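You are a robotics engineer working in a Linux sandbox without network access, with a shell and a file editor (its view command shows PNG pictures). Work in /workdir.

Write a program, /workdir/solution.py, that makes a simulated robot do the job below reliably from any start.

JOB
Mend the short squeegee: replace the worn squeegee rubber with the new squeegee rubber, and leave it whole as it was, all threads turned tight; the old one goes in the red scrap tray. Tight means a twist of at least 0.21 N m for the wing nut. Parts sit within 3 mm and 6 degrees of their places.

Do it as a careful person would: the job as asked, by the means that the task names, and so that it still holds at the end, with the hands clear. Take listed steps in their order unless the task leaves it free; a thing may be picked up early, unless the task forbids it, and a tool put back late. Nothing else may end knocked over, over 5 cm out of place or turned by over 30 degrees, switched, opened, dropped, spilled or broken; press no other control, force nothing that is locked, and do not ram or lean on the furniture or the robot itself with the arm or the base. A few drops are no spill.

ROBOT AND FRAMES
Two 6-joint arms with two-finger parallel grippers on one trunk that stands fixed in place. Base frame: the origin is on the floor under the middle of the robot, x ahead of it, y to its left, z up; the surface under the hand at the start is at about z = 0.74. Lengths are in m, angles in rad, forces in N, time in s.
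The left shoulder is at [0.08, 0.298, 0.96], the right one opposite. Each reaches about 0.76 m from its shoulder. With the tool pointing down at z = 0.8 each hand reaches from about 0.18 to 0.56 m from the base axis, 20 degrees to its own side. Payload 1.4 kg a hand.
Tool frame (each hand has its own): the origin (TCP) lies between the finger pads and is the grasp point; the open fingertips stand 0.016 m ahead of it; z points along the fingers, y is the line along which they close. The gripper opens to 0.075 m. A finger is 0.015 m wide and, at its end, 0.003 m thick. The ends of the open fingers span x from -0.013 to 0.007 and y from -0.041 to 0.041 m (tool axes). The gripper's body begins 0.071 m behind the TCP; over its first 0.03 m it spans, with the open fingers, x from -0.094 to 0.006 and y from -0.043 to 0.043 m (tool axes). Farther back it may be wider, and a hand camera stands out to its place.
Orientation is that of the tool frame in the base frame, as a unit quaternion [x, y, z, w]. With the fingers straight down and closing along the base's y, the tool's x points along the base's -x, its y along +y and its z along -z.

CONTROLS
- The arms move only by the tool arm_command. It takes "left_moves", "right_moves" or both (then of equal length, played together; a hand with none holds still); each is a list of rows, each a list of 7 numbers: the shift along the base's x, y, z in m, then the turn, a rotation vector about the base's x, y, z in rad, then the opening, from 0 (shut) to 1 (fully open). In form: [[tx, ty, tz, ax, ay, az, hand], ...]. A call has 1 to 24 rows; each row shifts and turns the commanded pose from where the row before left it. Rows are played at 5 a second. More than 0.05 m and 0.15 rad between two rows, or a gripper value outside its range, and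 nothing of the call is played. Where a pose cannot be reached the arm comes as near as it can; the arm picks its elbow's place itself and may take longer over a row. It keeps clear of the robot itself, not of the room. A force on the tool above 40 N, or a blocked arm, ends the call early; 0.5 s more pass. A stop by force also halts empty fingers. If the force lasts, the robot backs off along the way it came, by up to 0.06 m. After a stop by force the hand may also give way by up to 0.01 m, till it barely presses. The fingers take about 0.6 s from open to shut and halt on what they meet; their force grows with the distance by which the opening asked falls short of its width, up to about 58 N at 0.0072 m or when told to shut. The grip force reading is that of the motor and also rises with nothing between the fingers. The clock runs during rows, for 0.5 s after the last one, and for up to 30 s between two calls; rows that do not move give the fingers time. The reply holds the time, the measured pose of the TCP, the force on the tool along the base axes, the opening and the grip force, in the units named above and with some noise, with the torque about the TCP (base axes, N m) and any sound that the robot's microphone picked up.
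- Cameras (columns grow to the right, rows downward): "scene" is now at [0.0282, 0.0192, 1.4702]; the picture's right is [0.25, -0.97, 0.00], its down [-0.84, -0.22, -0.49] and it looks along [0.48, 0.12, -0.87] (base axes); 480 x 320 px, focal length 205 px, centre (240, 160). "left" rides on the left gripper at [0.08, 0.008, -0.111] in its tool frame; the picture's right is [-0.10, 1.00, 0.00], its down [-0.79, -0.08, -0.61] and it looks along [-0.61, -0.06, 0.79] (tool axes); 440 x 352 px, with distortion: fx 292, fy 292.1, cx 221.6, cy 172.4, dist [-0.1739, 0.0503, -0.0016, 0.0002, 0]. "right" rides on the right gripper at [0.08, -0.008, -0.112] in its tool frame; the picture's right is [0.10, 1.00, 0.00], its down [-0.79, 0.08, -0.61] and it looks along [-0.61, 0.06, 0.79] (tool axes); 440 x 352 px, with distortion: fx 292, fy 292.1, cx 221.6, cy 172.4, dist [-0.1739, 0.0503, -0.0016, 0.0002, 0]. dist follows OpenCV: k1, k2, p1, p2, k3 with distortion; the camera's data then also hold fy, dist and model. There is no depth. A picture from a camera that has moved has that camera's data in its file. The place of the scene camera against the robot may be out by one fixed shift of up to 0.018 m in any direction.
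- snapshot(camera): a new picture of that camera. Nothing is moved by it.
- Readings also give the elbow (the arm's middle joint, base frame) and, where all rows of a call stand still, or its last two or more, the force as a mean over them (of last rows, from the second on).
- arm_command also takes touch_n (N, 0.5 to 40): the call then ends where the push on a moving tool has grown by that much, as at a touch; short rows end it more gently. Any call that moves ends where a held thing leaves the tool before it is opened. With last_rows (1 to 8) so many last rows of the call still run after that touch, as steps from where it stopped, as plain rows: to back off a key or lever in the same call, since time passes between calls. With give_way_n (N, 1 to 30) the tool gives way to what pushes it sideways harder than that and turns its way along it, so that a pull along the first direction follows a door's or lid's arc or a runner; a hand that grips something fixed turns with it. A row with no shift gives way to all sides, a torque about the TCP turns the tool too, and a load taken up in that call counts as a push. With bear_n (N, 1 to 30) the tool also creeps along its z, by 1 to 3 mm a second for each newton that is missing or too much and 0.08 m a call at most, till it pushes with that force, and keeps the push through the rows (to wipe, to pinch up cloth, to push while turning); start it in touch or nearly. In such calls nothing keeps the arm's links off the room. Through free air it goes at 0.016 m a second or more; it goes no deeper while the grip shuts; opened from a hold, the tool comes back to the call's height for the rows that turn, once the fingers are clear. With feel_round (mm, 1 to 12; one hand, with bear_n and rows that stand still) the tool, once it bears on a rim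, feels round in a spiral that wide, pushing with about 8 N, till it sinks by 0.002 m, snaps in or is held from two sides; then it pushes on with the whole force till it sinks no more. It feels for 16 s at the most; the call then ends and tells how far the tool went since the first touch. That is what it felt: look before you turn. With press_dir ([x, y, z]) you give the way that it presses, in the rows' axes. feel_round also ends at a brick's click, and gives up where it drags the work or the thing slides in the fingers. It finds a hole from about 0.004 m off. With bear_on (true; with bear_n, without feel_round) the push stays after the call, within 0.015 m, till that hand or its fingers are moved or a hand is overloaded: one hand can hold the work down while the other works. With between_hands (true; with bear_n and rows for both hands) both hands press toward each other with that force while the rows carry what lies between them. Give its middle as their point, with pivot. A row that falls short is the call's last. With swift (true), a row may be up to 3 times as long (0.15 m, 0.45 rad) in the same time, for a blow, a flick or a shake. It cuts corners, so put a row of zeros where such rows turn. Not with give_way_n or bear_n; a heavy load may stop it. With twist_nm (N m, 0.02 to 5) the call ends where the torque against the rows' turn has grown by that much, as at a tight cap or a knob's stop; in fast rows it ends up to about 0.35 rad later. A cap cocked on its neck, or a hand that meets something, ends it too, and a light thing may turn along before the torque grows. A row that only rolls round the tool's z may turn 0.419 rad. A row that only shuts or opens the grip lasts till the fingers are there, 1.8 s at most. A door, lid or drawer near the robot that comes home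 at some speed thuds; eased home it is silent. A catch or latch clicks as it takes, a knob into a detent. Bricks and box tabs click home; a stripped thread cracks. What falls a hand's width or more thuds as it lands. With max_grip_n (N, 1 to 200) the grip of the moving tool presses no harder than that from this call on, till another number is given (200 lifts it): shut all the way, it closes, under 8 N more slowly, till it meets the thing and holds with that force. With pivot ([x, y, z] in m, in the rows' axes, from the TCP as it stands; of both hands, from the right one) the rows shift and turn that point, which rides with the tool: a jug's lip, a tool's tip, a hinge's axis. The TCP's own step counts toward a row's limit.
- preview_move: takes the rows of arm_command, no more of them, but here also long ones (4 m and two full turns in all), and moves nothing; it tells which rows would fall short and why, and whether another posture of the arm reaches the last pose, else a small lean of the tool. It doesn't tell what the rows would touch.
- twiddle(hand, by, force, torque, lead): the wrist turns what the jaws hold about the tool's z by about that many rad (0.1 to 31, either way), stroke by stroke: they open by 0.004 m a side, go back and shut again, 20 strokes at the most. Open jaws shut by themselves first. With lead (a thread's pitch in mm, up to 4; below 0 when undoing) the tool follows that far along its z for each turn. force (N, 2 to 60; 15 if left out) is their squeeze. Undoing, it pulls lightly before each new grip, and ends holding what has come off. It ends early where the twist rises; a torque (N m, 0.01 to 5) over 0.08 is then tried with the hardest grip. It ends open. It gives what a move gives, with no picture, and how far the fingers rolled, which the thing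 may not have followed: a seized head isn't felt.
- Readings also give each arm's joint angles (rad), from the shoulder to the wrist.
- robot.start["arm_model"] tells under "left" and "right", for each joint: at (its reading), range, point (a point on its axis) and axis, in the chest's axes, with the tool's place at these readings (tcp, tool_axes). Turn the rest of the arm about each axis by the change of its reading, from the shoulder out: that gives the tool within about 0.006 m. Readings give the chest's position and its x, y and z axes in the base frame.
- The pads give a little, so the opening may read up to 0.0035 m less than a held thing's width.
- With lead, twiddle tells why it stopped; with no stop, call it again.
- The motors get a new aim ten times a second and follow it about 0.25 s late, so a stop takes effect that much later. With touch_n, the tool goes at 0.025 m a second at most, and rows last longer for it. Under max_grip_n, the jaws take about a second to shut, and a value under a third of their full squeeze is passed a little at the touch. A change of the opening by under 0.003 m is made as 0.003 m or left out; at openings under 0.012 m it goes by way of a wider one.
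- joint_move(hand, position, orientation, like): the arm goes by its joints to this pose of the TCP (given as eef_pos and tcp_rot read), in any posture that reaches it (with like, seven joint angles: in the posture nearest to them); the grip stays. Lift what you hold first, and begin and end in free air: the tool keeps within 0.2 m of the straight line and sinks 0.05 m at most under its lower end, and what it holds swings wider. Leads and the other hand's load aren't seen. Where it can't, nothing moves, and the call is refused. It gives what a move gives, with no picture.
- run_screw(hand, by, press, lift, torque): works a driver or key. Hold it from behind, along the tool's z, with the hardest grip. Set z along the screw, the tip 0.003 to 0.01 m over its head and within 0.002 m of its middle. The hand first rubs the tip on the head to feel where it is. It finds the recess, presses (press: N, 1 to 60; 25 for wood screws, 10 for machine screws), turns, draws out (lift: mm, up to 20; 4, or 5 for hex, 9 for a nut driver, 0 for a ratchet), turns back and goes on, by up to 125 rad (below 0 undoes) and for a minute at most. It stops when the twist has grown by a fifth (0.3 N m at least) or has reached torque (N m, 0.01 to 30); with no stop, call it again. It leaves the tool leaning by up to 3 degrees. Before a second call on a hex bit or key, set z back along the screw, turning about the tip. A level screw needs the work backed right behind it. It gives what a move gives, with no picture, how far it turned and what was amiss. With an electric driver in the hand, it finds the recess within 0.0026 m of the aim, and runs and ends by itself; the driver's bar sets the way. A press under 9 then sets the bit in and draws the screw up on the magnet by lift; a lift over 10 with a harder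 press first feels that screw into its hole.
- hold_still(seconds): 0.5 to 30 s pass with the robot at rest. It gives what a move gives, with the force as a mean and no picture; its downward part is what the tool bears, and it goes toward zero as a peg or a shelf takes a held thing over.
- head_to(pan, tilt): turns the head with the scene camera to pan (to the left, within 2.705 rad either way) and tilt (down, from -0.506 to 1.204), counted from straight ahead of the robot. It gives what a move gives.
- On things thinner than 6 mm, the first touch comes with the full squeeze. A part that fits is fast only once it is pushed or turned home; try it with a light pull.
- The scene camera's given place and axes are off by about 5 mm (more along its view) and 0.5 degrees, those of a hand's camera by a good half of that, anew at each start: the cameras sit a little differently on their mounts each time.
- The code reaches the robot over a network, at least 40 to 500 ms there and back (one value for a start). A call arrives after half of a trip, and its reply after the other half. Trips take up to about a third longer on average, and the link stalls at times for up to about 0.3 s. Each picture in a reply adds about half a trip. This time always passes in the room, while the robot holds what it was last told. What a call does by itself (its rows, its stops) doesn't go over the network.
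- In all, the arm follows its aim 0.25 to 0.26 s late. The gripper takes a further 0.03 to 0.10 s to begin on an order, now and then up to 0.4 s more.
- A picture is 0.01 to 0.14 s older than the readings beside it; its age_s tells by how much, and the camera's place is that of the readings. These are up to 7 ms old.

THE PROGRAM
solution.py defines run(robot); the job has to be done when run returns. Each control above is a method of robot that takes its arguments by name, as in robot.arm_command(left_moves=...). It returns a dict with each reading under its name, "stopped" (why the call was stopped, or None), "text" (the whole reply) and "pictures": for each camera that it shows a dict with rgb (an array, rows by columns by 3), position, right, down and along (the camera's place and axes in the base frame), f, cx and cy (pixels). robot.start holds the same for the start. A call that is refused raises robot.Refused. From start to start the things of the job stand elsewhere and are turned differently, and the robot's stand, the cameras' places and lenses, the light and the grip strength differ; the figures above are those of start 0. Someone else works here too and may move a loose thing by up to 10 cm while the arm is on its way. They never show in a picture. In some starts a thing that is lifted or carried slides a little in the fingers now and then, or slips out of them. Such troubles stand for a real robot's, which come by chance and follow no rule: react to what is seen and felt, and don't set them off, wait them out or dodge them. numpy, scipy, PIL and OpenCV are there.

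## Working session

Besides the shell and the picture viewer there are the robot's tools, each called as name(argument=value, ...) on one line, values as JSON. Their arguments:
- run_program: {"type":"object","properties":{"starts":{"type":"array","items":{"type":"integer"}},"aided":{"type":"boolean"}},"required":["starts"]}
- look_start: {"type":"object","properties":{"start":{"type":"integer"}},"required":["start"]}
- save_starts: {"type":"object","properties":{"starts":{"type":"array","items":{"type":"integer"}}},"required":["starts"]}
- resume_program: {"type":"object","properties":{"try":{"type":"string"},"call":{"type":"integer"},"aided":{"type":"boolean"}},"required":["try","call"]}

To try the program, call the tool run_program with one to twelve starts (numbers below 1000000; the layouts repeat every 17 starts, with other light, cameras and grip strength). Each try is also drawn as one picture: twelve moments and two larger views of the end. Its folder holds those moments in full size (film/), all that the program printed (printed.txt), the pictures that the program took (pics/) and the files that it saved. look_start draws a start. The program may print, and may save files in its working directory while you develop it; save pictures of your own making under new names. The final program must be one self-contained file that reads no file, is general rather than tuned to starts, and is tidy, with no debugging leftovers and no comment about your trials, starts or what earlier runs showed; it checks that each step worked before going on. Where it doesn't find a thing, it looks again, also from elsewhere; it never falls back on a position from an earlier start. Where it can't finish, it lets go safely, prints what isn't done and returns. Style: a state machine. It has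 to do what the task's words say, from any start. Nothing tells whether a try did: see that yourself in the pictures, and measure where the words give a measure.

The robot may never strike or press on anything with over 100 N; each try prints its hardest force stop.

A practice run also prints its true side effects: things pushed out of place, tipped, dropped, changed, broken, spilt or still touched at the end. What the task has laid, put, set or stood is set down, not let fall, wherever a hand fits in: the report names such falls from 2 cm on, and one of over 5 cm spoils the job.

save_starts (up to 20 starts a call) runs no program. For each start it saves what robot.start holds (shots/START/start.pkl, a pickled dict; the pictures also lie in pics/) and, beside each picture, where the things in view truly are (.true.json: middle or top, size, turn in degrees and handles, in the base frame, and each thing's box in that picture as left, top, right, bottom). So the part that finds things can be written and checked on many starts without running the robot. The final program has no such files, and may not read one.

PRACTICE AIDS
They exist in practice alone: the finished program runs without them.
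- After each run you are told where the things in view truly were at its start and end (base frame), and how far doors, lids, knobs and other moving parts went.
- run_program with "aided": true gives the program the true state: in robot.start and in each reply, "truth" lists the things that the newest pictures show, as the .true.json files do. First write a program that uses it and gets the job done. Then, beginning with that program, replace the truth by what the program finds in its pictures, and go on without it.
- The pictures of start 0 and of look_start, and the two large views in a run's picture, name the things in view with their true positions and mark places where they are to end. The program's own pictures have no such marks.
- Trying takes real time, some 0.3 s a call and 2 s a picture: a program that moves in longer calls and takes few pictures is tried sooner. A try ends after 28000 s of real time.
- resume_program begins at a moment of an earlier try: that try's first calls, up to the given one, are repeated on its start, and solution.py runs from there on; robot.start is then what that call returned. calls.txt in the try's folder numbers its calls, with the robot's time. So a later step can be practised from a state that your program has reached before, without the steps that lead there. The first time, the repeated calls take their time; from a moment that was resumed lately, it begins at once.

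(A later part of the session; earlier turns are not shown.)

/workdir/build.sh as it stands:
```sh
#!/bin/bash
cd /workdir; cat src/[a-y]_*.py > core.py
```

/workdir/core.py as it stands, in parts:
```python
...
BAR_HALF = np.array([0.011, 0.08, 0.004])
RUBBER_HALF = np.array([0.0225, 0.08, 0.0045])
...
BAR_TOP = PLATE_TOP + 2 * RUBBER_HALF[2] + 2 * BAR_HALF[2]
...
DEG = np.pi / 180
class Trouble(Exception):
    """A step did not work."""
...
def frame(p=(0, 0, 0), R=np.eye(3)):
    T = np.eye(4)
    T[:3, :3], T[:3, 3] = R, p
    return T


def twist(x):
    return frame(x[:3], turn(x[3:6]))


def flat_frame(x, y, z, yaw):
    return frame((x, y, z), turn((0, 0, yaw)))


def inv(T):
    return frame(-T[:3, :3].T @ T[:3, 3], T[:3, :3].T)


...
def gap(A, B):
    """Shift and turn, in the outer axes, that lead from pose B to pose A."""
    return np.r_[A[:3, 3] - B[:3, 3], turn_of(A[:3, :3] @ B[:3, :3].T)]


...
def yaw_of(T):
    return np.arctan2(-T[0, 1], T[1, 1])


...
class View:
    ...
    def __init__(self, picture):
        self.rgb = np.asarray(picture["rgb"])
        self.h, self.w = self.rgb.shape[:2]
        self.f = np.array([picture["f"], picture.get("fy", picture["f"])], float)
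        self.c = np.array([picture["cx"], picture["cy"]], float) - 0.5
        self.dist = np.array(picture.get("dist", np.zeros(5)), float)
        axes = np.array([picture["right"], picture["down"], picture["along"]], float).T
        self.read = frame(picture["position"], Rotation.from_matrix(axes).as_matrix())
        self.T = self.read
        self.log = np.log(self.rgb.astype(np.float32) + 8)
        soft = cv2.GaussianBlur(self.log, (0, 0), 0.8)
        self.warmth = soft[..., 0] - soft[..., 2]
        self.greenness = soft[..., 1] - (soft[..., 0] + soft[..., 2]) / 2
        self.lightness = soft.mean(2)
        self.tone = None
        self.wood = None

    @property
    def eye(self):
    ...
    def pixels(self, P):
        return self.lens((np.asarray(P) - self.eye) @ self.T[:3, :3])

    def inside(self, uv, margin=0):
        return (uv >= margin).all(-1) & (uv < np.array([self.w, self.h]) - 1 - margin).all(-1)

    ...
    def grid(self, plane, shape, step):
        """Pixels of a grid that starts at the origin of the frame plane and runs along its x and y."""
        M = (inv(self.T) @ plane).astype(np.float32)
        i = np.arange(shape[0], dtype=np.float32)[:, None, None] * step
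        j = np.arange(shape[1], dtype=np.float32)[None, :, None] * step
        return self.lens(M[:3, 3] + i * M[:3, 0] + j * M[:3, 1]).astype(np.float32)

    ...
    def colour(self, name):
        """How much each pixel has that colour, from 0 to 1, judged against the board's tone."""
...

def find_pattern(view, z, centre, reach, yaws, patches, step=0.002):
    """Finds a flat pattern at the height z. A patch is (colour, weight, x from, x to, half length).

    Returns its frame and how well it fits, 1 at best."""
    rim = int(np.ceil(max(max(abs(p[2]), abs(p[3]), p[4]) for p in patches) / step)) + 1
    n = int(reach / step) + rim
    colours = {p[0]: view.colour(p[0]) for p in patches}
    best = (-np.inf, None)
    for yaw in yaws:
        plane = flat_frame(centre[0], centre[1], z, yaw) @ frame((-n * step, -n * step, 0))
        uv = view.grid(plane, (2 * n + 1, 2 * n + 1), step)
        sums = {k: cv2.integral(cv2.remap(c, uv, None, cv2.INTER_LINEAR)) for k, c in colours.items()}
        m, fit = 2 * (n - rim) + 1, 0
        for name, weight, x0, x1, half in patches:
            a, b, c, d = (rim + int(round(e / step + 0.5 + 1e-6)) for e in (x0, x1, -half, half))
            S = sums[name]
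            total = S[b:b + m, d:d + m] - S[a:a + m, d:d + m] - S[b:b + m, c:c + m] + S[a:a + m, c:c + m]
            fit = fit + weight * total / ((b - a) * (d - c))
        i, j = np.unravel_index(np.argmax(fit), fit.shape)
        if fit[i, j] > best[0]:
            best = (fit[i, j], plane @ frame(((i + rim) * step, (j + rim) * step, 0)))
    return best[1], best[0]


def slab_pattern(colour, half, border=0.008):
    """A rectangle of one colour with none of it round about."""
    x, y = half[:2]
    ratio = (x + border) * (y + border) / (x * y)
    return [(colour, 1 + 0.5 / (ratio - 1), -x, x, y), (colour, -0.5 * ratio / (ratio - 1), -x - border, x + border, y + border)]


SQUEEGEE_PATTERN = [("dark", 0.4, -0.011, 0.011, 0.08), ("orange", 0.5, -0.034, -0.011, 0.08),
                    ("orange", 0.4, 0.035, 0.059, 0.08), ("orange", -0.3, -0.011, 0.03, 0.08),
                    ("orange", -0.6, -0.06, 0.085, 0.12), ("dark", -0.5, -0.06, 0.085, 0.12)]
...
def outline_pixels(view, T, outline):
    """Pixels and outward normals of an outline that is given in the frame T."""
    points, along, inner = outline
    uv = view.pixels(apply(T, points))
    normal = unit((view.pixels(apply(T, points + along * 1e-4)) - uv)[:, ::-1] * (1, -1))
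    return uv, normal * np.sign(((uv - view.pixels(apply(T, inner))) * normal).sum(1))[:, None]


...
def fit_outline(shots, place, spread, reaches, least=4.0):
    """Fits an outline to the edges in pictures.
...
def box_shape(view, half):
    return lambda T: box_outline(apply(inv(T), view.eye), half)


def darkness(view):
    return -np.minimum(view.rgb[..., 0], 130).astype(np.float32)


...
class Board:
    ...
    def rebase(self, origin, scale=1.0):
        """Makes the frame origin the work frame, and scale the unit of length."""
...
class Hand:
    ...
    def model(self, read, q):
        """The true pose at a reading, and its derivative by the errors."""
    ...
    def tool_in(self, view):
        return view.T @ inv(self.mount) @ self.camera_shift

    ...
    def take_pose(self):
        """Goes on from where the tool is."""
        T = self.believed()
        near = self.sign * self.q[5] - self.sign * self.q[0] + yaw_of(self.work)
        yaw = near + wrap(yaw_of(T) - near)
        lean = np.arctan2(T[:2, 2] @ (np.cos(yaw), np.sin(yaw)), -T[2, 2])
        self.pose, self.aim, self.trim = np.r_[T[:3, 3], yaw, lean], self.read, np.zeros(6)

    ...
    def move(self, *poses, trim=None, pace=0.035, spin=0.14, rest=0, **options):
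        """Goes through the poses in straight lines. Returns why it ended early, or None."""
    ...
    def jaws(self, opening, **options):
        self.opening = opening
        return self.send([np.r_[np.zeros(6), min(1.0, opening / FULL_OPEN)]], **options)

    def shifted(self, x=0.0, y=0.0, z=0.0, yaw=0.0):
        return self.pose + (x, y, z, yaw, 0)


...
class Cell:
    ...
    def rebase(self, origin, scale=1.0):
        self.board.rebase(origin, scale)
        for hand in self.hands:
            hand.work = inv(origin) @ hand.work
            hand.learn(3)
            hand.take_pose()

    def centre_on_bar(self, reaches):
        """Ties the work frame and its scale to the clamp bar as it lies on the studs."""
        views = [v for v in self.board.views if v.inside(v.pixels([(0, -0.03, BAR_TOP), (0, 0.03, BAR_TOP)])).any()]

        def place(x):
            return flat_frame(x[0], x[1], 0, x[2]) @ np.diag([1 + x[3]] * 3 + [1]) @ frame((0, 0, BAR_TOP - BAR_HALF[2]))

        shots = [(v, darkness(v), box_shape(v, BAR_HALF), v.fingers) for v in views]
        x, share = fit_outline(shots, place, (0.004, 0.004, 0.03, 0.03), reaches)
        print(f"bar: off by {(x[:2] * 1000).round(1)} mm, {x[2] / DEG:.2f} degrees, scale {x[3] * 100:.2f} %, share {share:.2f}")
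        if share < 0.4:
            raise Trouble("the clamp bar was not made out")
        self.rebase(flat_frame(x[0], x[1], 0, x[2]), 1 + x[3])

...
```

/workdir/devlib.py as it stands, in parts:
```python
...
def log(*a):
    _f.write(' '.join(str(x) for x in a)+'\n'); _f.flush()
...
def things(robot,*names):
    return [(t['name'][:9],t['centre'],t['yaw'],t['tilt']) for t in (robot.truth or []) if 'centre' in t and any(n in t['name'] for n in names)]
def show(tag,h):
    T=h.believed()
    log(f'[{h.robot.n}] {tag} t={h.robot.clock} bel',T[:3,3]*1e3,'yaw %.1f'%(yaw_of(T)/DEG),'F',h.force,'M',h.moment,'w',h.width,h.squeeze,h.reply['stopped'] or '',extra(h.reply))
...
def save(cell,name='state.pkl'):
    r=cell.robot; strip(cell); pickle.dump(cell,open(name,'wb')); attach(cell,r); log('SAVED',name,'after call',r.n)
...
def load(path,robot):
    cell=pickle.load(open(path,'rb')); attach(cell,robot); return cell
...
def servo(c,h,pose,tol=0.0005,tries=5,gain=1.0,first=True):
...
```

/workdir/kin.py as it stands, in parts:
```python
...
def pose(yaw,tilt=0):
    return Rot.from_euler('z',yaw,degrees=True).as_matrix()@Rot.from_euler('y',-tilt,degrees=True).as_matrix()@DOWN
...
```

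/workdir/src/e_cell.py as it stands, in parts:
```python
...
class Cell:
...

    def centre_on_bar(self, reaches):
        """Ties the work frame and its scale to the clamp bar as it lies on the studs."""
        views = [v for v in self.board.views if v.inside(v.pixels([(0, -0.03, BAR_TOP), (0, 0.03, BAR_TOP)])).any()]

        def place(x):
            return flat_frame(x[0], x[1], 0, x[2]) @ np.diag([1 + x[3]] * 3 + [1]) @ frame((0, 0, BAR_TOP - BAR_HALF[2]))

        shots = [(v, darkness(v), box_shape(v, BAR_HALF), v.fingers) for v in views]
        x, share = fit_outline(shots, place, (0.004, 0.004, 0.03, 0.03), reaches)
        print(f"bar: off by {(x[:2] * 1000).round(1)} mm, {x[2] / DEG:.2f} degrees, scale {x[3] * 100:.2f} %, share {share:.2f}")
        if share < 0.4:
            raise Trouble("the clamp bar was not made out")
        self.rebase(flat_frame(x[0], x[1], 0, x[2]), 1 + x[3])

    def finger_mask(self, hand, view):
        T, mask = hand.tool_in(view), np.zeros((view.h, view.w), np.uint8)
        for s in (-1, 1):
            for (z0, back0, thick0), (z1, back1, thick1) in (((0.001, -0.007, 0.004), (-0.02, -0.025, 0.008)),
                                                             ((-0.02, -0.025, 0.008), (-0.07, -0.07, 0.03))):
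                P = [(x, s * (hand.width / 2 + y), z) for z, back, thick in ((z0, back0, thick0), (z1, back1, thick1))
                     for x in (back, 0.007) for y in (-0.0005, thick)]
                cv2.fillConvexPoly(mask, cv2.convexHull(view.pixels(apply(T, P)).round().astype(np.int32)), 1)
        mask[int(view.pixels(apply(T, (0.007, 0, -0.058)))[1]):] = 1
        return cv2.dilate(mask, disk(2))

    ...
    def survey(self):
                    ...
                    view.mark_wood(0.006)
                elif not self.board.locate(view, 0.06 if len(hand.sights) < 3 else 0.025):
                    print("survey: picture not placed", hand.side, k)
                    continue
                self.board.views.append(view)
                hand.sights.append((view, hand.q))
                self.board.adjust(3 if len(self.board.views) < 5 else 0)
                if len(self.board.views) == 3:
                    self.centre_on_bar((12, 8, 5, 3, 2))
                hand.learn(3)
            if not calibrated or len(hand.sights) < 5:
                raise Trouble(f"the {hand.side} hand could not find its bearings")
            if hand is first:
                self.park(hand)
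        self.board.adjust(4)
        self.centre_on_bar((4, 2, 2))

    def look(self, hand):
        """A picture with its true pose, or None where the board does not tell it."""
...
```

```bash
cd /workdir && cat runs/008_start0/dev.txt
```

```text
arrive   aim [  0.0   0.0   0.0   0.0   0.0   0.0] read [ -0.0   7.4 -23.1  29.1  11.8  19.9] e [  0.1  -2.1  -2.6] F [ -4.1   2.3  -0.0]
zero     aim [  0.0  -0.0  -0.0   0.0   0.0   0.0] read [  0.1   7.8 -23.8  29.3  11.9  20.1] e [ -0.0  -2.0  -2.6] F [ -4.8   2.1  -0.0]
zero     aim [  0.0  -0.0  -0.0   0.0   0.0   0.0] read [  0.2   8.3 -24.5  29.5  11.9  20.2] e [ -0.1  -1.9  -2.6] F [ -4.3   2.0   0.2]
zero     aim [  0.0  -0.0  -0.0   0.0   0.0   0.0] read [  0.2   8.3 -24.5  29.5  11.9  20.2] e [ -0.1  -1.9  -2.6] F [ -3.9   1.8   0.4]
hold     aim [  0.0  -0.0  -0.0   0.0   0.0   0.0] read [  0.3   8.1 -24.2  27.5  11.2  20.5] e [ -0.5  -1.6  -2.6] F [ -2.7   1.3   0.5]
z+1      aim [ -0.0  -0.6  -0.8   1.4  -0.0  -0.0] read [  1.2   8.2 -23.8  27.2  11.1  18.5] e [ -0.4  -1.3  -2.1] F [  0.2   0.5   0.3]
z+1      aim [ -0.0  -1.3  -1.6   2.9  -0.0  -0.0] read [  1.3   7.9 -23.3  27.0  11.1  18.6] e [ -0.3  -1.3  -1.7] F [  0.2   0.2  -0.1]
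z+1      aim [ -0.0  -1.9  -2.4   4.3  -0.0  -0.0] read [  0.3   9.2 -25.0  30.2   9.9  17.4] e [ -0.0  -1.6  -1.2] F [  2.9  -1.2   0.3]
z+1      aim [ -0.0  -2.6  -3.2   5.8  -0.0  -0.0] read [  1.8   7.2 -22.8  27.0  11.2  19.1] e [ -0.1  -1.2  -1.0] F [  0.7  -0.1  -0.8]
z+1      aim [ -0.0  -3.2  -4.0   7.2  -0.0  -0.0] read [  1.8   7.2 -22.8  27.0  11.2  19.1] e [ -0.1  -1.2  -0.6] F [  0.2   0.1  -0.8]
z+1      aim [ -0.0  -3.9  -4.8   8.6  -0.0  -0.0] read [  1.5   6.8 -23.0  27.7  11.1  18.9] e [ -0.1  -1.3  -0.4] F [  2.8  -0.8  -0.7]
z+1      aim [ -0.1  -4.5  -5.6  10.1  -0.0  -0.1] read [  1.5   6.8 -23.0  27.7  11.1  18.9] e [ -0.1  -1.3   0.0] F [  2.9  -0.8  -0.5]
z+1      aim [ -0.1  -5.1  -6.4  11.5  -0.0  -0.1] read [  0.8   6.8 -24.0  28.7  11.1  18.1] e [ -0.3  -1.5   0.2] F [  1.0  -0.5  -2.1]
z-1      aim [ -0.1  -4.5  -5.6  10.1  -0.0  -0.1] read [  0.7   7.0 -24.6  29.3  11.1  18.0] e [ -0.4  -1.5  -0.3] F [  1.5  -0.3  -1.9]
z-1      aim [ -0.0  -3.9  -4.8   8.6  -0.0  -0.0] read [  0.7   7.2 -24.4  28.9  11.1  18.0] e [ -0.4  -1.5  -0.6] F [  1.4  -0.4  -1.2]
z-1      aim [ -0.0  -3.2  -4.0   7.2  -0.0  -0.0] read [  0.7   7.0 -24.6  29.3  11.1  18.0] e [ -0.4  -1.5  -1.1] F [  1.4  -0.5  -1.4]
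z-1      aim [ -0.0  -2.6  -3.2   5.8  -0.0  -0.0] read [  0.6   7.3 -25.1  29.5  11.0  17.9] e [ -0.5  -1.5  -1.5] F [  1.2  -0.8  -1.3]
z-1      aim [ -0.0  -1.9  -2.4   4.3  -0.0  -0.0] read [  0.7   7.2 -24.4  28.9  11.1  18.0] e [ -0.4  -1.5  -1.8] F [  1.1  -0.5  -0.2]
z-1      aim [ -0.0  -1.3  -1.6   2.9  -0.0  -0.0] read [  0.7   7.2 -24.4  28.9  11.1  18.0] e [ -0.4  -1.5  -2.2] F [  1.5  -0.7  -0.1]
z-1      aim [ -0.0  -0.6  -0.8   1.4  -0.0  -0.0] read [  2.2   7.5 -23.6  27.8  11.1  16.7] e [ -0.2  -1.0  -2.3] F [ -0.5   0.3   0.5]
z-1      aim [  0.0  -0.0   0.0   0.0   0.0   0.0] read [  2.3   7.6 -22.6  29.0  10.1  19.4] e [  0.7  -1.1  -2.4] F [  2.1  -0.4   0.7]
x+1      aim [ -0.5   1.3  -1.9   0.7  -0.0  -0.5] read [  2.5   7.7 -22.8  29.0  10.1  19.7] e [  1.1  -1.0  -2.4] F [ -1.8   1.0  -0.2]
x+1      aim [ -0.9   2.5  -3.8   1.4  -0.1  -0.9] read [  2.4   8.0 -23.3  29.2  10.1  19.6] e [  1.4  -1.0  -2.4] F [ -2.3   1.2  -0.2]
x+1      aim [ -1.4   3.8  -5.7   2.1  -0.1  -1.4] read [  2.6   8.3 -23.7  29.6  10.0  16.9] e [  1.7  -0.9  -2.4] F [ -2.1   0.9   0.2]
x+1      aim [ -1.8   5.0  -7.5   2.8  -0.1  -1.9] read [  0.9   8.2 -26.0  27.5  10.3  18.5] e [  0.6  -0.9  -3.0] F [ -4.6   2.0  -0.1]
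x+1      aim [ -2.3   6.3  -9.4   3.5  -0.2  -2.3] read [  0.8   8.5 -26.4  27.6  10.3  18.4] e [  0.9  -0.9  -3.0] F [ -4.0   1.6  -0.0]
x+1      aim [ -2.8   7.6 -11.3   4.2  -0.2  -2.8] read [  2.2  11.5 -29.6  27.7  10.3  18.3] e [  0.8  -0.1  -2.7] F [ -4.9   2.0   0.1]
x+1      aim [ -3.2   8.8 -13.2   4.9  -0.2  -3.2] read [  2.0  11.8 -30.1  27.8  10.3  18.2] e [  1.1  -0.1  -2.7] F [ -4.5   1.7   0.4]
x+1      aim [ -3.7  10.1 -15.1   5.6  -0.2  -3.7] read [  0.3  17.7 -37.7  27.9   9.6  18.0] e [ -0.5   0.2  -2.4] F [ -5.3   2.1  -0.1]
x-1      aim [ -3.2   8.8 -13.2   4.9  -0.2  -3.2] read [  0.2  18.0 -38.2  28.1   9.5  17.9] e [ -1.0   0.2  -2.4] F [ -4.7   1.5   0.1]
x-1      aim [ -2.8   7.6 -11.3   4.2  -0.2  -2.8] read [ -0.4  17.6 -36.3  28.7  10.2  17.1] e [ -0.9  -0.4  -2.1] F [  2.7  -1.3  -0.1]
x-1      aim [ -2.3   6.3  -9.4   3.5  -0.2  -2.3] read [  0.1  14.9 -28.4  26.0   9.1  17.4] e [  0.6  -0.8  -1.2] F [  3.6  -1.9  -0.2]
x-1      aim [ -1.8   5.0  -7.5   2.8  -0.1  -1.9] read [  0.1  14.9 -28.4  26.0   9.1  17.4] e [  0.2  -0.8  -1.2] F [  3.7  -1.6  -0.3]
x-1      aim [ -1.4   3.8  -5.7   2.1  -0.1  -1.4] read [ -0.1  16.6 -28.1  28.6   8.7  16.8] e [  0.6  -1.3  -0.5] F [  3.8  -1.8  -0.1]
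x-1      aim [ -0.9   2.5  -3.8   1.4  -0.1  -0.9] read [  1.0  13.6 -22.7  27.9   9.6  17.7] e [  1.7  -1.6  -0.3] F [  4.2  -1.8  -1.3]
x-1      aim [ -0.5   1.3  -1.9   0.7  -0.0  -0.5] read [  0.2  10.7 -21.0  29.2   9.5  16.9] e [  1.7  -2.1  -0.9] F [  5.0  -1.9  -1.0]
x-1      aim [  0.0  -0.0  -0.0   0.0   0.0   0.0] read [  1.2  10.4 -20.6  28.8   9.6  17.9] e [  1.5  -1.8  -0.9] F [  3.7  -1.8  -0.7]
y+1      aim [ -1.0  -0.5   0.8  -0.1  -0.1  -1.0] read [  1.2  10.4 -20.6  28.8   9.6  17.9] e [  1.5  -1.4  -0.9] F [  3.8  -1.5  -1.1]
y+1      aim [ -2.0  -1.1   1.6  -0.2  -0.1  -2.0] read [  1.2  10.4 -20.6  28.8   9.6  17.9] e [  1.5  -1.0  -0.9] F [  3.1  -1.1  -0.8]
y+1      aim [ -3.0  -1.6   2.4  -0.3  -0.2  -3.0] read [  0.1  10.7 -20.2  30.3  10.2  16.5] e [  1.7  -1.3  -0.7] F [  5.1  -2.3  -0.7]
y+1      aim [ -4.0  -2.1   3.2  -0.4  -0.3  -4.0] read [ -1.0   5.2 -14.5  28.4   9.4  15.7] e [  2.4  -1.5  -1.3] F [  4.8  -2.2  -1.0]
y+1      aim [ -5.0  -2.6   4.0  -0.5  -0.3  -5.0] read [ -1.4   6.0 -14.9  28.0   9.3  15.2] e [  2.2  -1.2  -1.1] F [ -0.1  -0.2  -1.5]
y+1      aim [ -6.0  -3.2   4.8  -0.6  -0.4  -6.0] read [ -3.1   6.4 -14.1  27.2   9.2  13.5] e [  2.0  -1.4  -0.8] F [  3.0  -1.6   0.2]
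y+1      aim [ -6.9  -3.7   5.6  -0.7  -0.5  -7.0] read [ -3.4   6.2 -13.9  27.2   9.1  13.3] e [  2.0  -1.0  -0.8] F [  2.7  -1.6  -0.0]
y+1      aim [ -7.9  -4.2   6.3  -0.8  -0.5  -8.0] read [ -3.4   6.2 -13.9  27.2   9.1  13.3] e [  2.0  -0.6  -0.8] F [  2.5  -1.9   0.0]
y-1      aim [ -6.9  -3.7   5.6  -0.7  -0.5  -7.0] read [ -4.9   5.9 -15.2  29.1   9.0  11.7] e [  1.7  -1.5  -1.2] F [  3.4  -1.7  -0.5]
y-1      aim [ -6.0  -3.2   4.8  -0.6  -0.4  -6.0] read [ -3.7   5.8 -15.0  28.8   9.1  12.9] e [  1.9  -1.6  -1.2] F [  3.9  -1.7  -0.6]
y-1      aim [ -5.0  -2.6   4.0  -0.5  -0.3  -5.0] read [ -3.6   5.3 -14.7  29.0   9.1  13.0] e [  2.0  -2.0  -1.3] F [  3.6  -1.8  -0.8]
y-1      aim [ -4.0  -2.1   3.2  -0.4  -0.3  -4.0] read [ -1.3   3.9 -13.6  24.7   9.4  11.5] e [  1.4  -1.2  -1.6] F [ -1.1   0.4  -0.6]
y-1      aim [ -3.0  -1.6   2.4  -0.3  -0.2  -3.0] read [ -0.3   5.6 -15.8  26.0   7.7  11.1] e [  1.5  -0.9  -1.5] F [ -1.4   0.9  -0.1]
y-1      aim [ -2.0  -1.1   1.6  -0.2  -0.1  -2.0] read [ -0.2   6.0 -16.5  26.2   7.7  11.2] e [  1.3  -1.3  -1.5] F [ -1.7   1.4  -0.5]
y-1      aim [ -1.0  -0.5   0.8  -0.1  -0.1  -1.0] read [ -0.3   6.2 -17.2  26.8   7.7  11.1] e [  1.2  -1.7  -1.6] F [ -2.1   1.0  -0.3]
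y-1      aim [  0.0  -0.0  -0.0   0.0   0.0   0.0] read [  0.2   6.0 -18.2  27.9   7.7  11.6] e [  1.2  -1.9  -1.9] F [ -1.0   0.6  -0.7]
jump     aim [  0.7  -1.8  -8.5  10.2   0.0   0.7] read [  3.8   5.7 -28.9  28.4  10.5  14.6] e [ -1.3  -0.1  -2.0] F [ -1.0   1.0  -0.5]
 dither  aim [  0.7  -1.8  -8.5  10.2   0.0   0.7] read [  2.3   4.8 -23.5  28.7  10.0  12.6] e [  0.2  -1.3  -1.0] F [ -2.8   0.9  -0.3]
jump     aim [  5.4   0.1 -17.8  16.7   0.4   5.5] read [  7.4   6.0 -33.6  31.6   8.1  12.8] e [ -1.0  -0.2  -1.6] F [ -3.2   1.6  -0.6]
 dither  aim [  5.4   0.1 -17.8  16.7   0.4   5.5] read [  5.7   3.9 -29.4  33.8   7.8  16.4] e [  0.6  -1.5  -1.3] F [ -2.4   1.2  -0.8]
jump     aim [ -9.7  16.0 -29.3  14.8  -0.6  -9.9] read [ -8.4  17.6 -41.5  35.5   9.3   9.0] e [  1.3  -1.7  -2.2] F [ -4.4   1.6   0.1]
 dither  aim [ -9.7  16.0 -29.3  14.8  -0.6  -9.9] read [ -6.9  21.3 -49.7  36.2   7.7   6.7] e [ -0.5   0.0  -2.8] F [  0.7   0.1   1.1]
jump     aim [  2.1   3.0 -10.5   7.1   0.1   2.2] read [  4.5  15.6 -28.6  32.8   7.5   9.8] e [  1.7  -1.2   0.5] F [  5.4  -1.5  -0.9]
 dither  aim [  2.1   3.0 -10.5   7.1   0.1   2.2] read [  6.4   9.0 -22.5  24.0   8.5  12.5] e [  1.2  -0.3  -0.5] F [  2.8  -1.0  -0.6]
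jump     aim [ 15.4 -16.6  40.6 -26.6   1.0  15.6] read [ 18.0  -4.4  23.2  -1.6   8.9  23.5] e [  1.6  -1.2   0.4] F [  4.7  -1.3  -1.0]
 dither  aim [ 15.4 -16.6  40.6 -26.6   1.0  15.6] read [ 18.2 -10.4  27.2  -8.2   7.9  26.0] e [  0.9  -0.5  -0.8] F [  1.3  -0.9  -1.0]
jump     aim [ 24.5 -20.4  51.9 -35.6   1.7  24.8] read [ 27.1 -11.5  41.5 -16.5   9.1  33.0] e [  2.2  -1.4   0.9] F [  5.4  -1.7  -0.8]
 dither  aim [ 24.5 -20.4  51.9 -35.6   1.7  24.8] read [ 28.8 -15.6  37.9 -19.6   7.7  37.3] e [  0.4   0.6  -1.5] F [  2.2  -1.5  -0.2]
jump     aim [ 12.0 -20.2  53.9 -35.7   0.8  12.1] read [ 17.7 -14.7  38.7 -18.8   9.6  35.7] e [  0.7   0.6  -1.5] F [  1.3  -1.2  -0.4]
 dither  aim [ 12.0 -20.2  53.9 -35.7   0.8  12.1] read [ 14.0 -13.1  40.6 -18.8   7.9  30.4] e [  0.9  -0.7  -0.5] F [ -2.3   1.6  -0.9]
jump     aim [ 12.0  -2.1  20.7 -20.6   0.8  12.2] read [ 15.0  -1.9   9.9 -12.1   7.3  29.8] e [ -0.8   0.6  -2.4] F [ -4.9   2.0  -0.1]
 dither  aim [ 12.0  -2.1  20.7 -20.6   0.8  12.2] read [ 14.3   0.8   9.3  -5.9   8.4  29.7] e [  0.6  -0.6  -1.5] F [ -2.0  -0.9   0.9]
```

```bash
cd /workdir && python3 - <<'EOF'
import re
s=open('src/b_view.py').read()
a=s.index('def find_pattern'); b=s.index('def slab_pattern')
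s=s[:a]+'''def find_pattern(views, z, centre, reach, yaws, patches, step=0.002):
    """Finds a flat pattern at the height z. A patch is (colour, weight, x from, x to, half length).

    Returns its frame and how well it fits, 1 at best."""
    rim = int(np.ceil(max(max(abs(p[2]), abs(p[3]), p[4]) for p in patches) / step)) + 1
    n = int(reach / step) + rim
    plane = frame((centre[0] - n * step, centre[1] - n * step, z))
    seen, colours = 0, {p[0]: 0 for p in patches}
    for view in views:
        uv = view.grid(plane, (2 * n + 1, 2 * n + 1), step)
        weight = cv2.remap(1 - view.hidden.astype(np.float32), uv, None, cv2.INTER_NEAREST)
        seen = seen + weight
        for name in colours:
            colours[name] = colours[name] + weight * cv2.remap(view.colour(name), uv, None, cv2.INTER_LINEAR)
    layers = {name: c / np.maximum(seen, 1) for name, c in colours.items()}
    layers["seen"] = np.minimum(seen, 1)
    best, m = (-np.inf, None), 2 * (n - rim) + 1
    for yaw in yaws:
        M = cv2.getRotationMatrix2D((n, n), -yaw / DEG, 1)
        sums = {name: cv2.integral(cv2.warpAffine(layer, M, seen.shape)) for name, layer in layers.items()}
        fit = 0
        for name, weight, x0, x1, half in patches:
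            a, b, c, d = (rim + int(round(e / step + 0.5 + 1e-6)) for e in (x0, x1, -half, half))
            total, area = (S[b:b + m, d:d + m] - S[a:a + m, d:d + m] - S[b:b + m, c:c + m] + S[a:a + m, c:c + m]
                           for S in (sums[name], sums["seen"]))
            fit = fit + weight * total / np.maximum(area, 0.6 * (b - a) * (d - c))
        i, j = np.unravel_index(np.argmax(fit), fit.shape)
        if fit[i, j] > best[0]:
            best = (fit[i, j], flat_frame(centre[0], centre[1], z, yaw) @ frame(((i + rim - n) * step, (j + rim - n) * step, 0)))
    return best[1], best[0]


'''+s[b:]
s=s.replace("        self.tone = None\n        self.wood = None\n","        self.tone = None\n        self.wood = None\n        self.hidden = np.zeros((self.h, self.w), np.uint8)\n")
s=s.replace('''    x, y = half[:2]
    ratio = (x + border) * (y + border) / (x * y)
    return [(colour, 1 + 0.5 / (ratio - 1), -x, x, y), (colour, -0.5 * ratio / (ratio - 1), -x - border, x + border, y + border)]''','''    x, y = half[:2]
    ratio = (x + border) * (y + border) / (x * y)
    return [(colour, 1 + 0.5 / (ratio - 1), -x, x, y), (colour, -0.5 * ratio / (ratio - 1), -x - border, x + border, y + border)]''')
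open('src/b_view.py','w').write(s)
s=open('src/e_cell.py').read()
s=s.replace('find_pattern(view,','find_pattern([view],').replace('.fingers','.hidden')
open('src/e_cell.py','w').write(s)
EOF
./build.sh
cat > t_bar.py <<'EOF'
import sys,pickle,numpy as np,cv2,time
import core
from core import *
np.set_printoptions(suppress=True,linewidth=170,precision=2)
def overlay(c,out):
    ims=[]
    for v in c.board.views:
        if not v.inside(v.pixels([(0,0,0.02)])).all(): continue
        im=cv2.resize(v.rgb,None,fx=3,fy=3,interpolation=cv2.INTER_CUBIC)
        T=frame((0,0,BAR_TOP-BAR_HALF[2]))
        uv,_=outline_pixels(v,T,box_shape(v,BAR_HALF)(T))
        for p in np.vstack([uv,v.pixels([(0,.045,.032),(0,-.045,.032)])]): cv2.circle(im,tuple(((p+.5)*3-.5).round().astype(int).tolist()),1,(255,0,255),-1)
        u,w=((v.pixels([(0,0,0.02)])[0])*3).astype(int)
        im=cv2.copyMakeBorder(im,400,400,400,400,cv2.BORDER_CONSTANT)[w+100:w+700,u+100:u+700]
        ims.append(im)
    ims=ims[:6]
    while len(ims)<6: ims.append(ims[0]*0)
    cv2.imwrite(out,np.vstack([np.hstack(ims[:3]),np.hstack(ims[3:6])])[...,::-1])
for f in sys.argv[1:]:
    c=pickle.load(open(f,'rb'))
    for v in c.board.views: v.hidden=v.fingers
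    for vs in (c.board.views[:1],c.board.views[:3],c.board.views[8:11],c.board.views):
      for pat in (SQUEEGEE_PATTERN,slab_pattern('dark',BAR_HALF)):
        t=time.time()
        T,fit=find_pattern(vs,BAR_TOP,(0,0),0.04,np.arange(-8,8.1,1)*DEG,pat,0.001)
        print(len(vs),T[:2,3]*1e3,yaw_of(T)/DEG,round(float(fit),2),'%.2f'%(time.time()-t))
    c.rebase(frame((0,0,-BAR_TOP))@T)
    for r in ((6,4,2,2),(3,2,2),(3,2,2)): c.centre_on_bar(r)
    for h in c.hands:
        print(h.side,'origin',inv(twist(h.errors[9:15])@h.work)[:3,3]*1e3,'res',np.std([gap(h.tool_in(v),h.model(v.read@inv(h.mount),q)[0])*np.repeat([1e3,1/DEG],3) for v,q in h.sights],0))
    for name,cen,half in (('green',(0.014,0.235),RUBBER_HALF),):
        T,fit=find_pattern(c.board.views,0.017,cen,0.04,np.arange(-8,8.1,1)*DEG,slab_pattern(name,half),0.001)
        shots=[(v,(v.greenness*200).astype(np.float32),box_shape(v,half),v.hidden) for v in c.board.views if v.inside(v.pixels(T[None,:3,3])).all()]
        place=lambda x:T@flat_frame(x[0],x[1],x[3]-0.0045,x[2])
        x,sh=fit_outline(shots,place,(.004,.004,.03,.003),(6,4,2,2))
        print(name,T[:3,3]*1e3,fit,place(x)[:3,3]*1e3,yaw_of(place(x))/DEG,sh)
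    pickle.dump(c,open(f.replace('state','fixed'),'wb'))
overlay(c,'my/m1.png')
EOF
python3 t_bar.py runs/006_start1/state.pkl runs/006_start0/state.pkl
```

```text
1 [-2.  0.] -0.0 0.7 0.05
1 [-2. 13.] -0.0 0.65 0.02
3 [-1.  2.] -0.0 0.75 0.06
3 [-1.  1.] -0.0 0.76 0.03
3 [-1. -4.] -0.0 0.72 0.06
3 [-1. -4.] -0.0 0.7 0.03
16 [-1. -1.] -0.0 0.77 0.12
16 [-1.  0.] -0.0 0.77 0.07
bar: off by [ 1. -0.] mm, 0.00 degrees, scale 0.02 %, share 0.81
bar: off by [0. 0.] mm, -0.00 degrees, scale -0.01 %, share 0.81
bar: off by [0. 0.] mm, 0.00 degrees, scale -0.01 %, share 0.81
left origin [356.21  62.99 744.55] res [0.46 0.37 0.41 0.16 0.06 0.22]
right origin [353.66  59.31 745.11] res [0.53 0.5  0.45 0.09 0.06 0.24]
green [ 13. 235.  17.] 0.881915493401018 [ 14.53 236.21  12.6 ] 0.051638187272983964 0.7614840989399293
1 [-1. 14.] -0.0 0.79 0.03
1 [-1. 15.] -0.0 0.81 0.02
3 [-1. 15.] -0.0 0.78 0.04
3 [-1. 15.] -0.0 0.79 0.03
3 [-1. 13.] -0.0 0.74 0.04
3 [-1. 13.] -0.0 0.72 0.02
16 [-1. 14.] -0.0 0.79 0.09
16 [-1. 14.] -0.0 0.79 0.05
bar: off by [1.1 0.9] mm, 0.00 degrees, scale -0.69 %, share 0.84
bar: off by [0. 0.] mm, 0.00 degrees, scale -0.00 %, share 0.83
bar: off by [-0. -0.] mm, -0.00 degrees, scale -0.00 %, share 0.83
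left origin [391.02 109.3  745.02] res [0.28 0.34 0.37 0.14 0.1  0.12]
right origin [400.2  114.94 744.96] res [0.74 0.42 0.69 0.11 0.07 0.12]
green [ 13. 235.  17.] 0.8887217581109343 [ 14.58 235.94  12.73] 0.0037417254534757205 0.7813121272365805
```

View /workdir/my/m1.png

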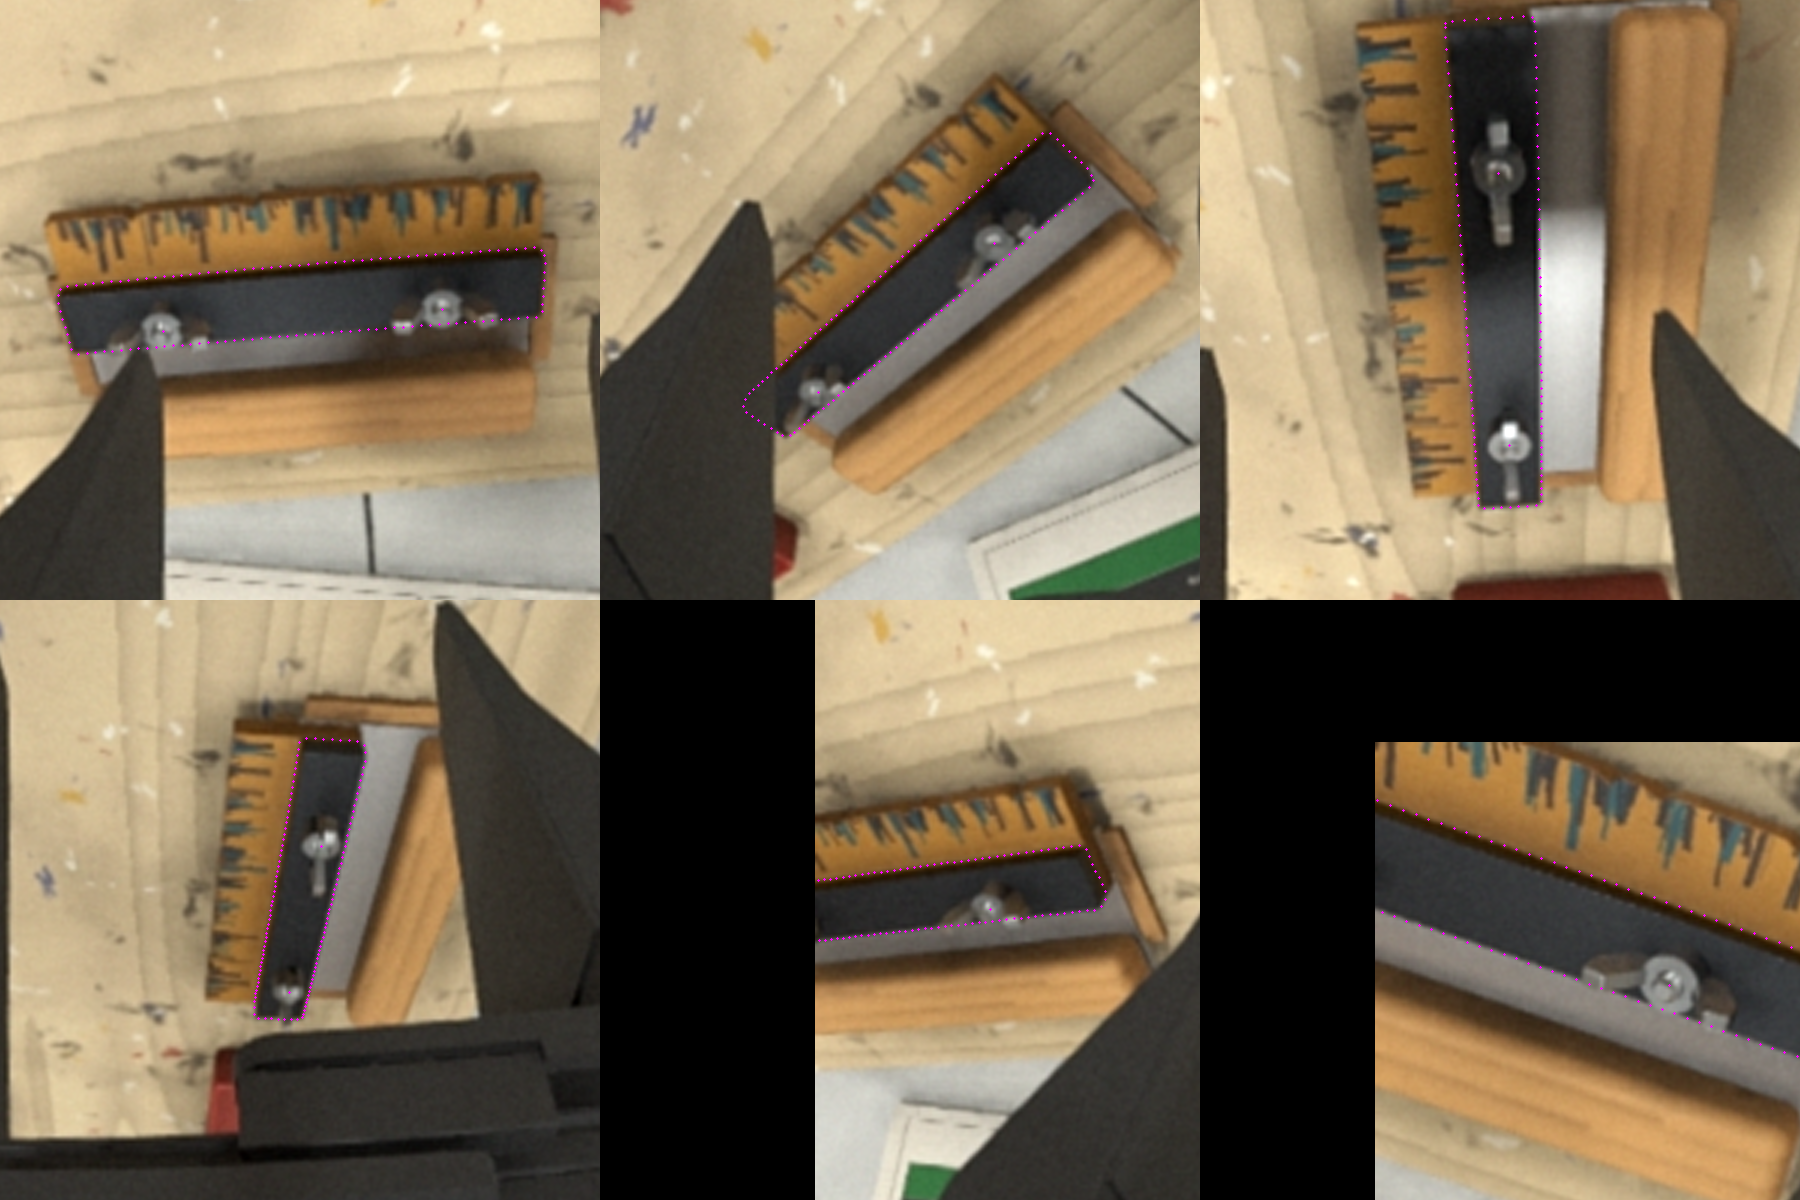

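```bash
cd /workdir && python3 - <<'EOF'
s=open('src/e_cell.py').read()
old=s[s.index('    def centre_on_bar'):s.index('    def finger_mask')]
new='''    def centre_on_bar(self):
        """Ties the work frame and its scale to the clamp bar as it lies on the studs."""
        rough, _ = find_pattern(self.board.views, BAR_TOP, (0, 0), 0.04, np.arange(-8, 8.1) * DEG, SQUEEGEE_PATTERN, 0.001)
        rough[2, 3] = 0

        def place(x):
            return rough @ flat_frame(x[0], x[1], 0, x[2]) @ np.diag([1 + x[3]] * 3 + [1]) @ frame((0, 0, BAR_TOP - BAR_HALF[2]))

        shots = [(v, darkness(v), box_shape(v, BAR_HALF), v.hidden) for v in self.board.views
                 if v.inside(v.pixels([(0, -0.03, BAR_TOP), (0, 0.03, BAR_TOP)])).any()]
        x, share = fit_outline(shots, place, (0.004, 0.004, 0.03, 0.03), (8, 6, 4, 2, 2))
        print(f"bar: off by {(place(x)[:2, 3] * 1000).round(1)} mm, {x[2] / DEG:.2f} degrees, scale {x[3] * 100:.2f} %, share {share:.2f}")
        if share < 0.4:
            raise Trouble("the clamp bar was not made out")
        self.rebase(rough @ flat_frame(x[0], x[1], 0, x[2]), 1 + x[3])

'''
s=s.replace(old,new).replace('self.centre_on_bar((12, 8, 5, 3, 2))','self.centre_on_bar()').replace('self.centre_on_bar((4, 2, 2))','self.centre_on_bar()')
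open('src/e_cell.py','w').write(s)
EOF
./build.sh
cat > solution.py <<'EOF'
import sys; sys.path.insert(0,'/workdir')
from devlib import *
@guarded
def run(robot):
    c=load('/workdir/runs/006_start0/fixed.pkl',robot)
    h=c.hands[0]
    for k in c.hands: k.take_pose()
    h.opening=0.036
    L=10*DEG
    servo(c,h,(0,0.045,0.06,-90*DEG,L),tries=2,gain=0.8)
    log(things(robot,'nut'))
    servo(c,h,(0,0.045,0.027,-90*DEG,L),tries=4,gain=0.6,tol=0.001)
    h.jaws(0,max_grip_n=200); show('shut',h)
    v=c.look(h); log(v.tool[:3,3]*1e3, things(robot,'nut'))
    save(c)
    for k in range(11):
        h.move(h.shifted(yaw=(3 if k<5 else 20)*DEG),rest=2); show('turn cmd %.0f'%(h.pose[3]/DEG),h)
        if k in(4,10):
            v=c.look(h); log(v and v.tool[:3,3]*1e3, things(robot,'nut','holder'))
    for s in range(12):
        h.jaws(0.04)
        h.move(h.shifted(yaw=-180*DEG),spin=0.3,rest=1); show('back',h)
        servo(c,h,h.pose,tries=1,first=False)
        log(things(robot,'nut','holder'))
        h.jaws(0); show('shut',h)
        h.move(h.shifted(yaw=180*DEG,z=0.0005),spin=0.3,rest=2); show('turned',h)
        v=c.look(h); log(v and v.tool[:3,3]*1e3, things(robot,'nut','holder'))
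        if s==3: save(c,'s3.pkl')
        if s==5: break
EOF
```

```text
(no output)
```

resume_program(try="006_start0", call=38, aided=true)

```text
start 0: the program ran to its end; ended at 151 s after 59 calls; force stops 0; side effects: squeegee nut0 is still touched; picture: runs/009_start0/film.png
truly, at the start (base frame, m): new squeegee rubber middle [0.419, 0.345, 0.761], turned -90.0 degrees; clamp bar middle [0.405, 0.11, 0.768], turned -90.0 degrees; wing nut middle [0.405, 0.155, 0.781], turned -90.0 degrees; wing nut middle [0.405, 0.065, 0.781], turned -90.0 degrees; worn squeegee rubber middle [0.393, 0.11, 0.759], turned -90.0 degrees; red scrap tray top [0.425, -0.13, 0.753], turned -90.0 degrees; red scrap tray middle [0.425, -0.13, 0.761], turned -90.0 degrees; squeegee work board middle [0.375, 0.11, 0.748], turned -90.0 degrees; squeegee holder middle [0.429, 0.11, 0.767], turned -90.0 degrees; squeegee leaflet middle [0.679, 0.192, 0.873], turned -103.0 degrees
truly, at the end (base frame, m): new squeegee rubber middle [0.419, 0.345, 0.761], turned -90.0 degrees; clamp bar middle [0.405, 0.11, 0.768], turned -90.0 degrees; wing nut middle [0.405, 0.155, 0.785], turned 27.0 degrees; wing nut middle [0.405, 0.065, 0.781], turned -90.0 degrees; worn squeegee rubber middle [0.394, 0.11, 0.759], turned -90.0 degrees; red scrap tray top [0.425, -0.13, 0.753], turned -90.0 degrees; squeegee holder middle [0.429, 0.11, 0.767], turned -90.0 degrees; squeegee work board middle [0.375, 0.11, 0.748], turned -90.0 degrees; squeegee leaflet middle [0.679, 0.192, 0.873], turned -103.0 degrees; red scrap tray middle [0.425, -0.13, 0.761], turned -90.0 degrees
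```

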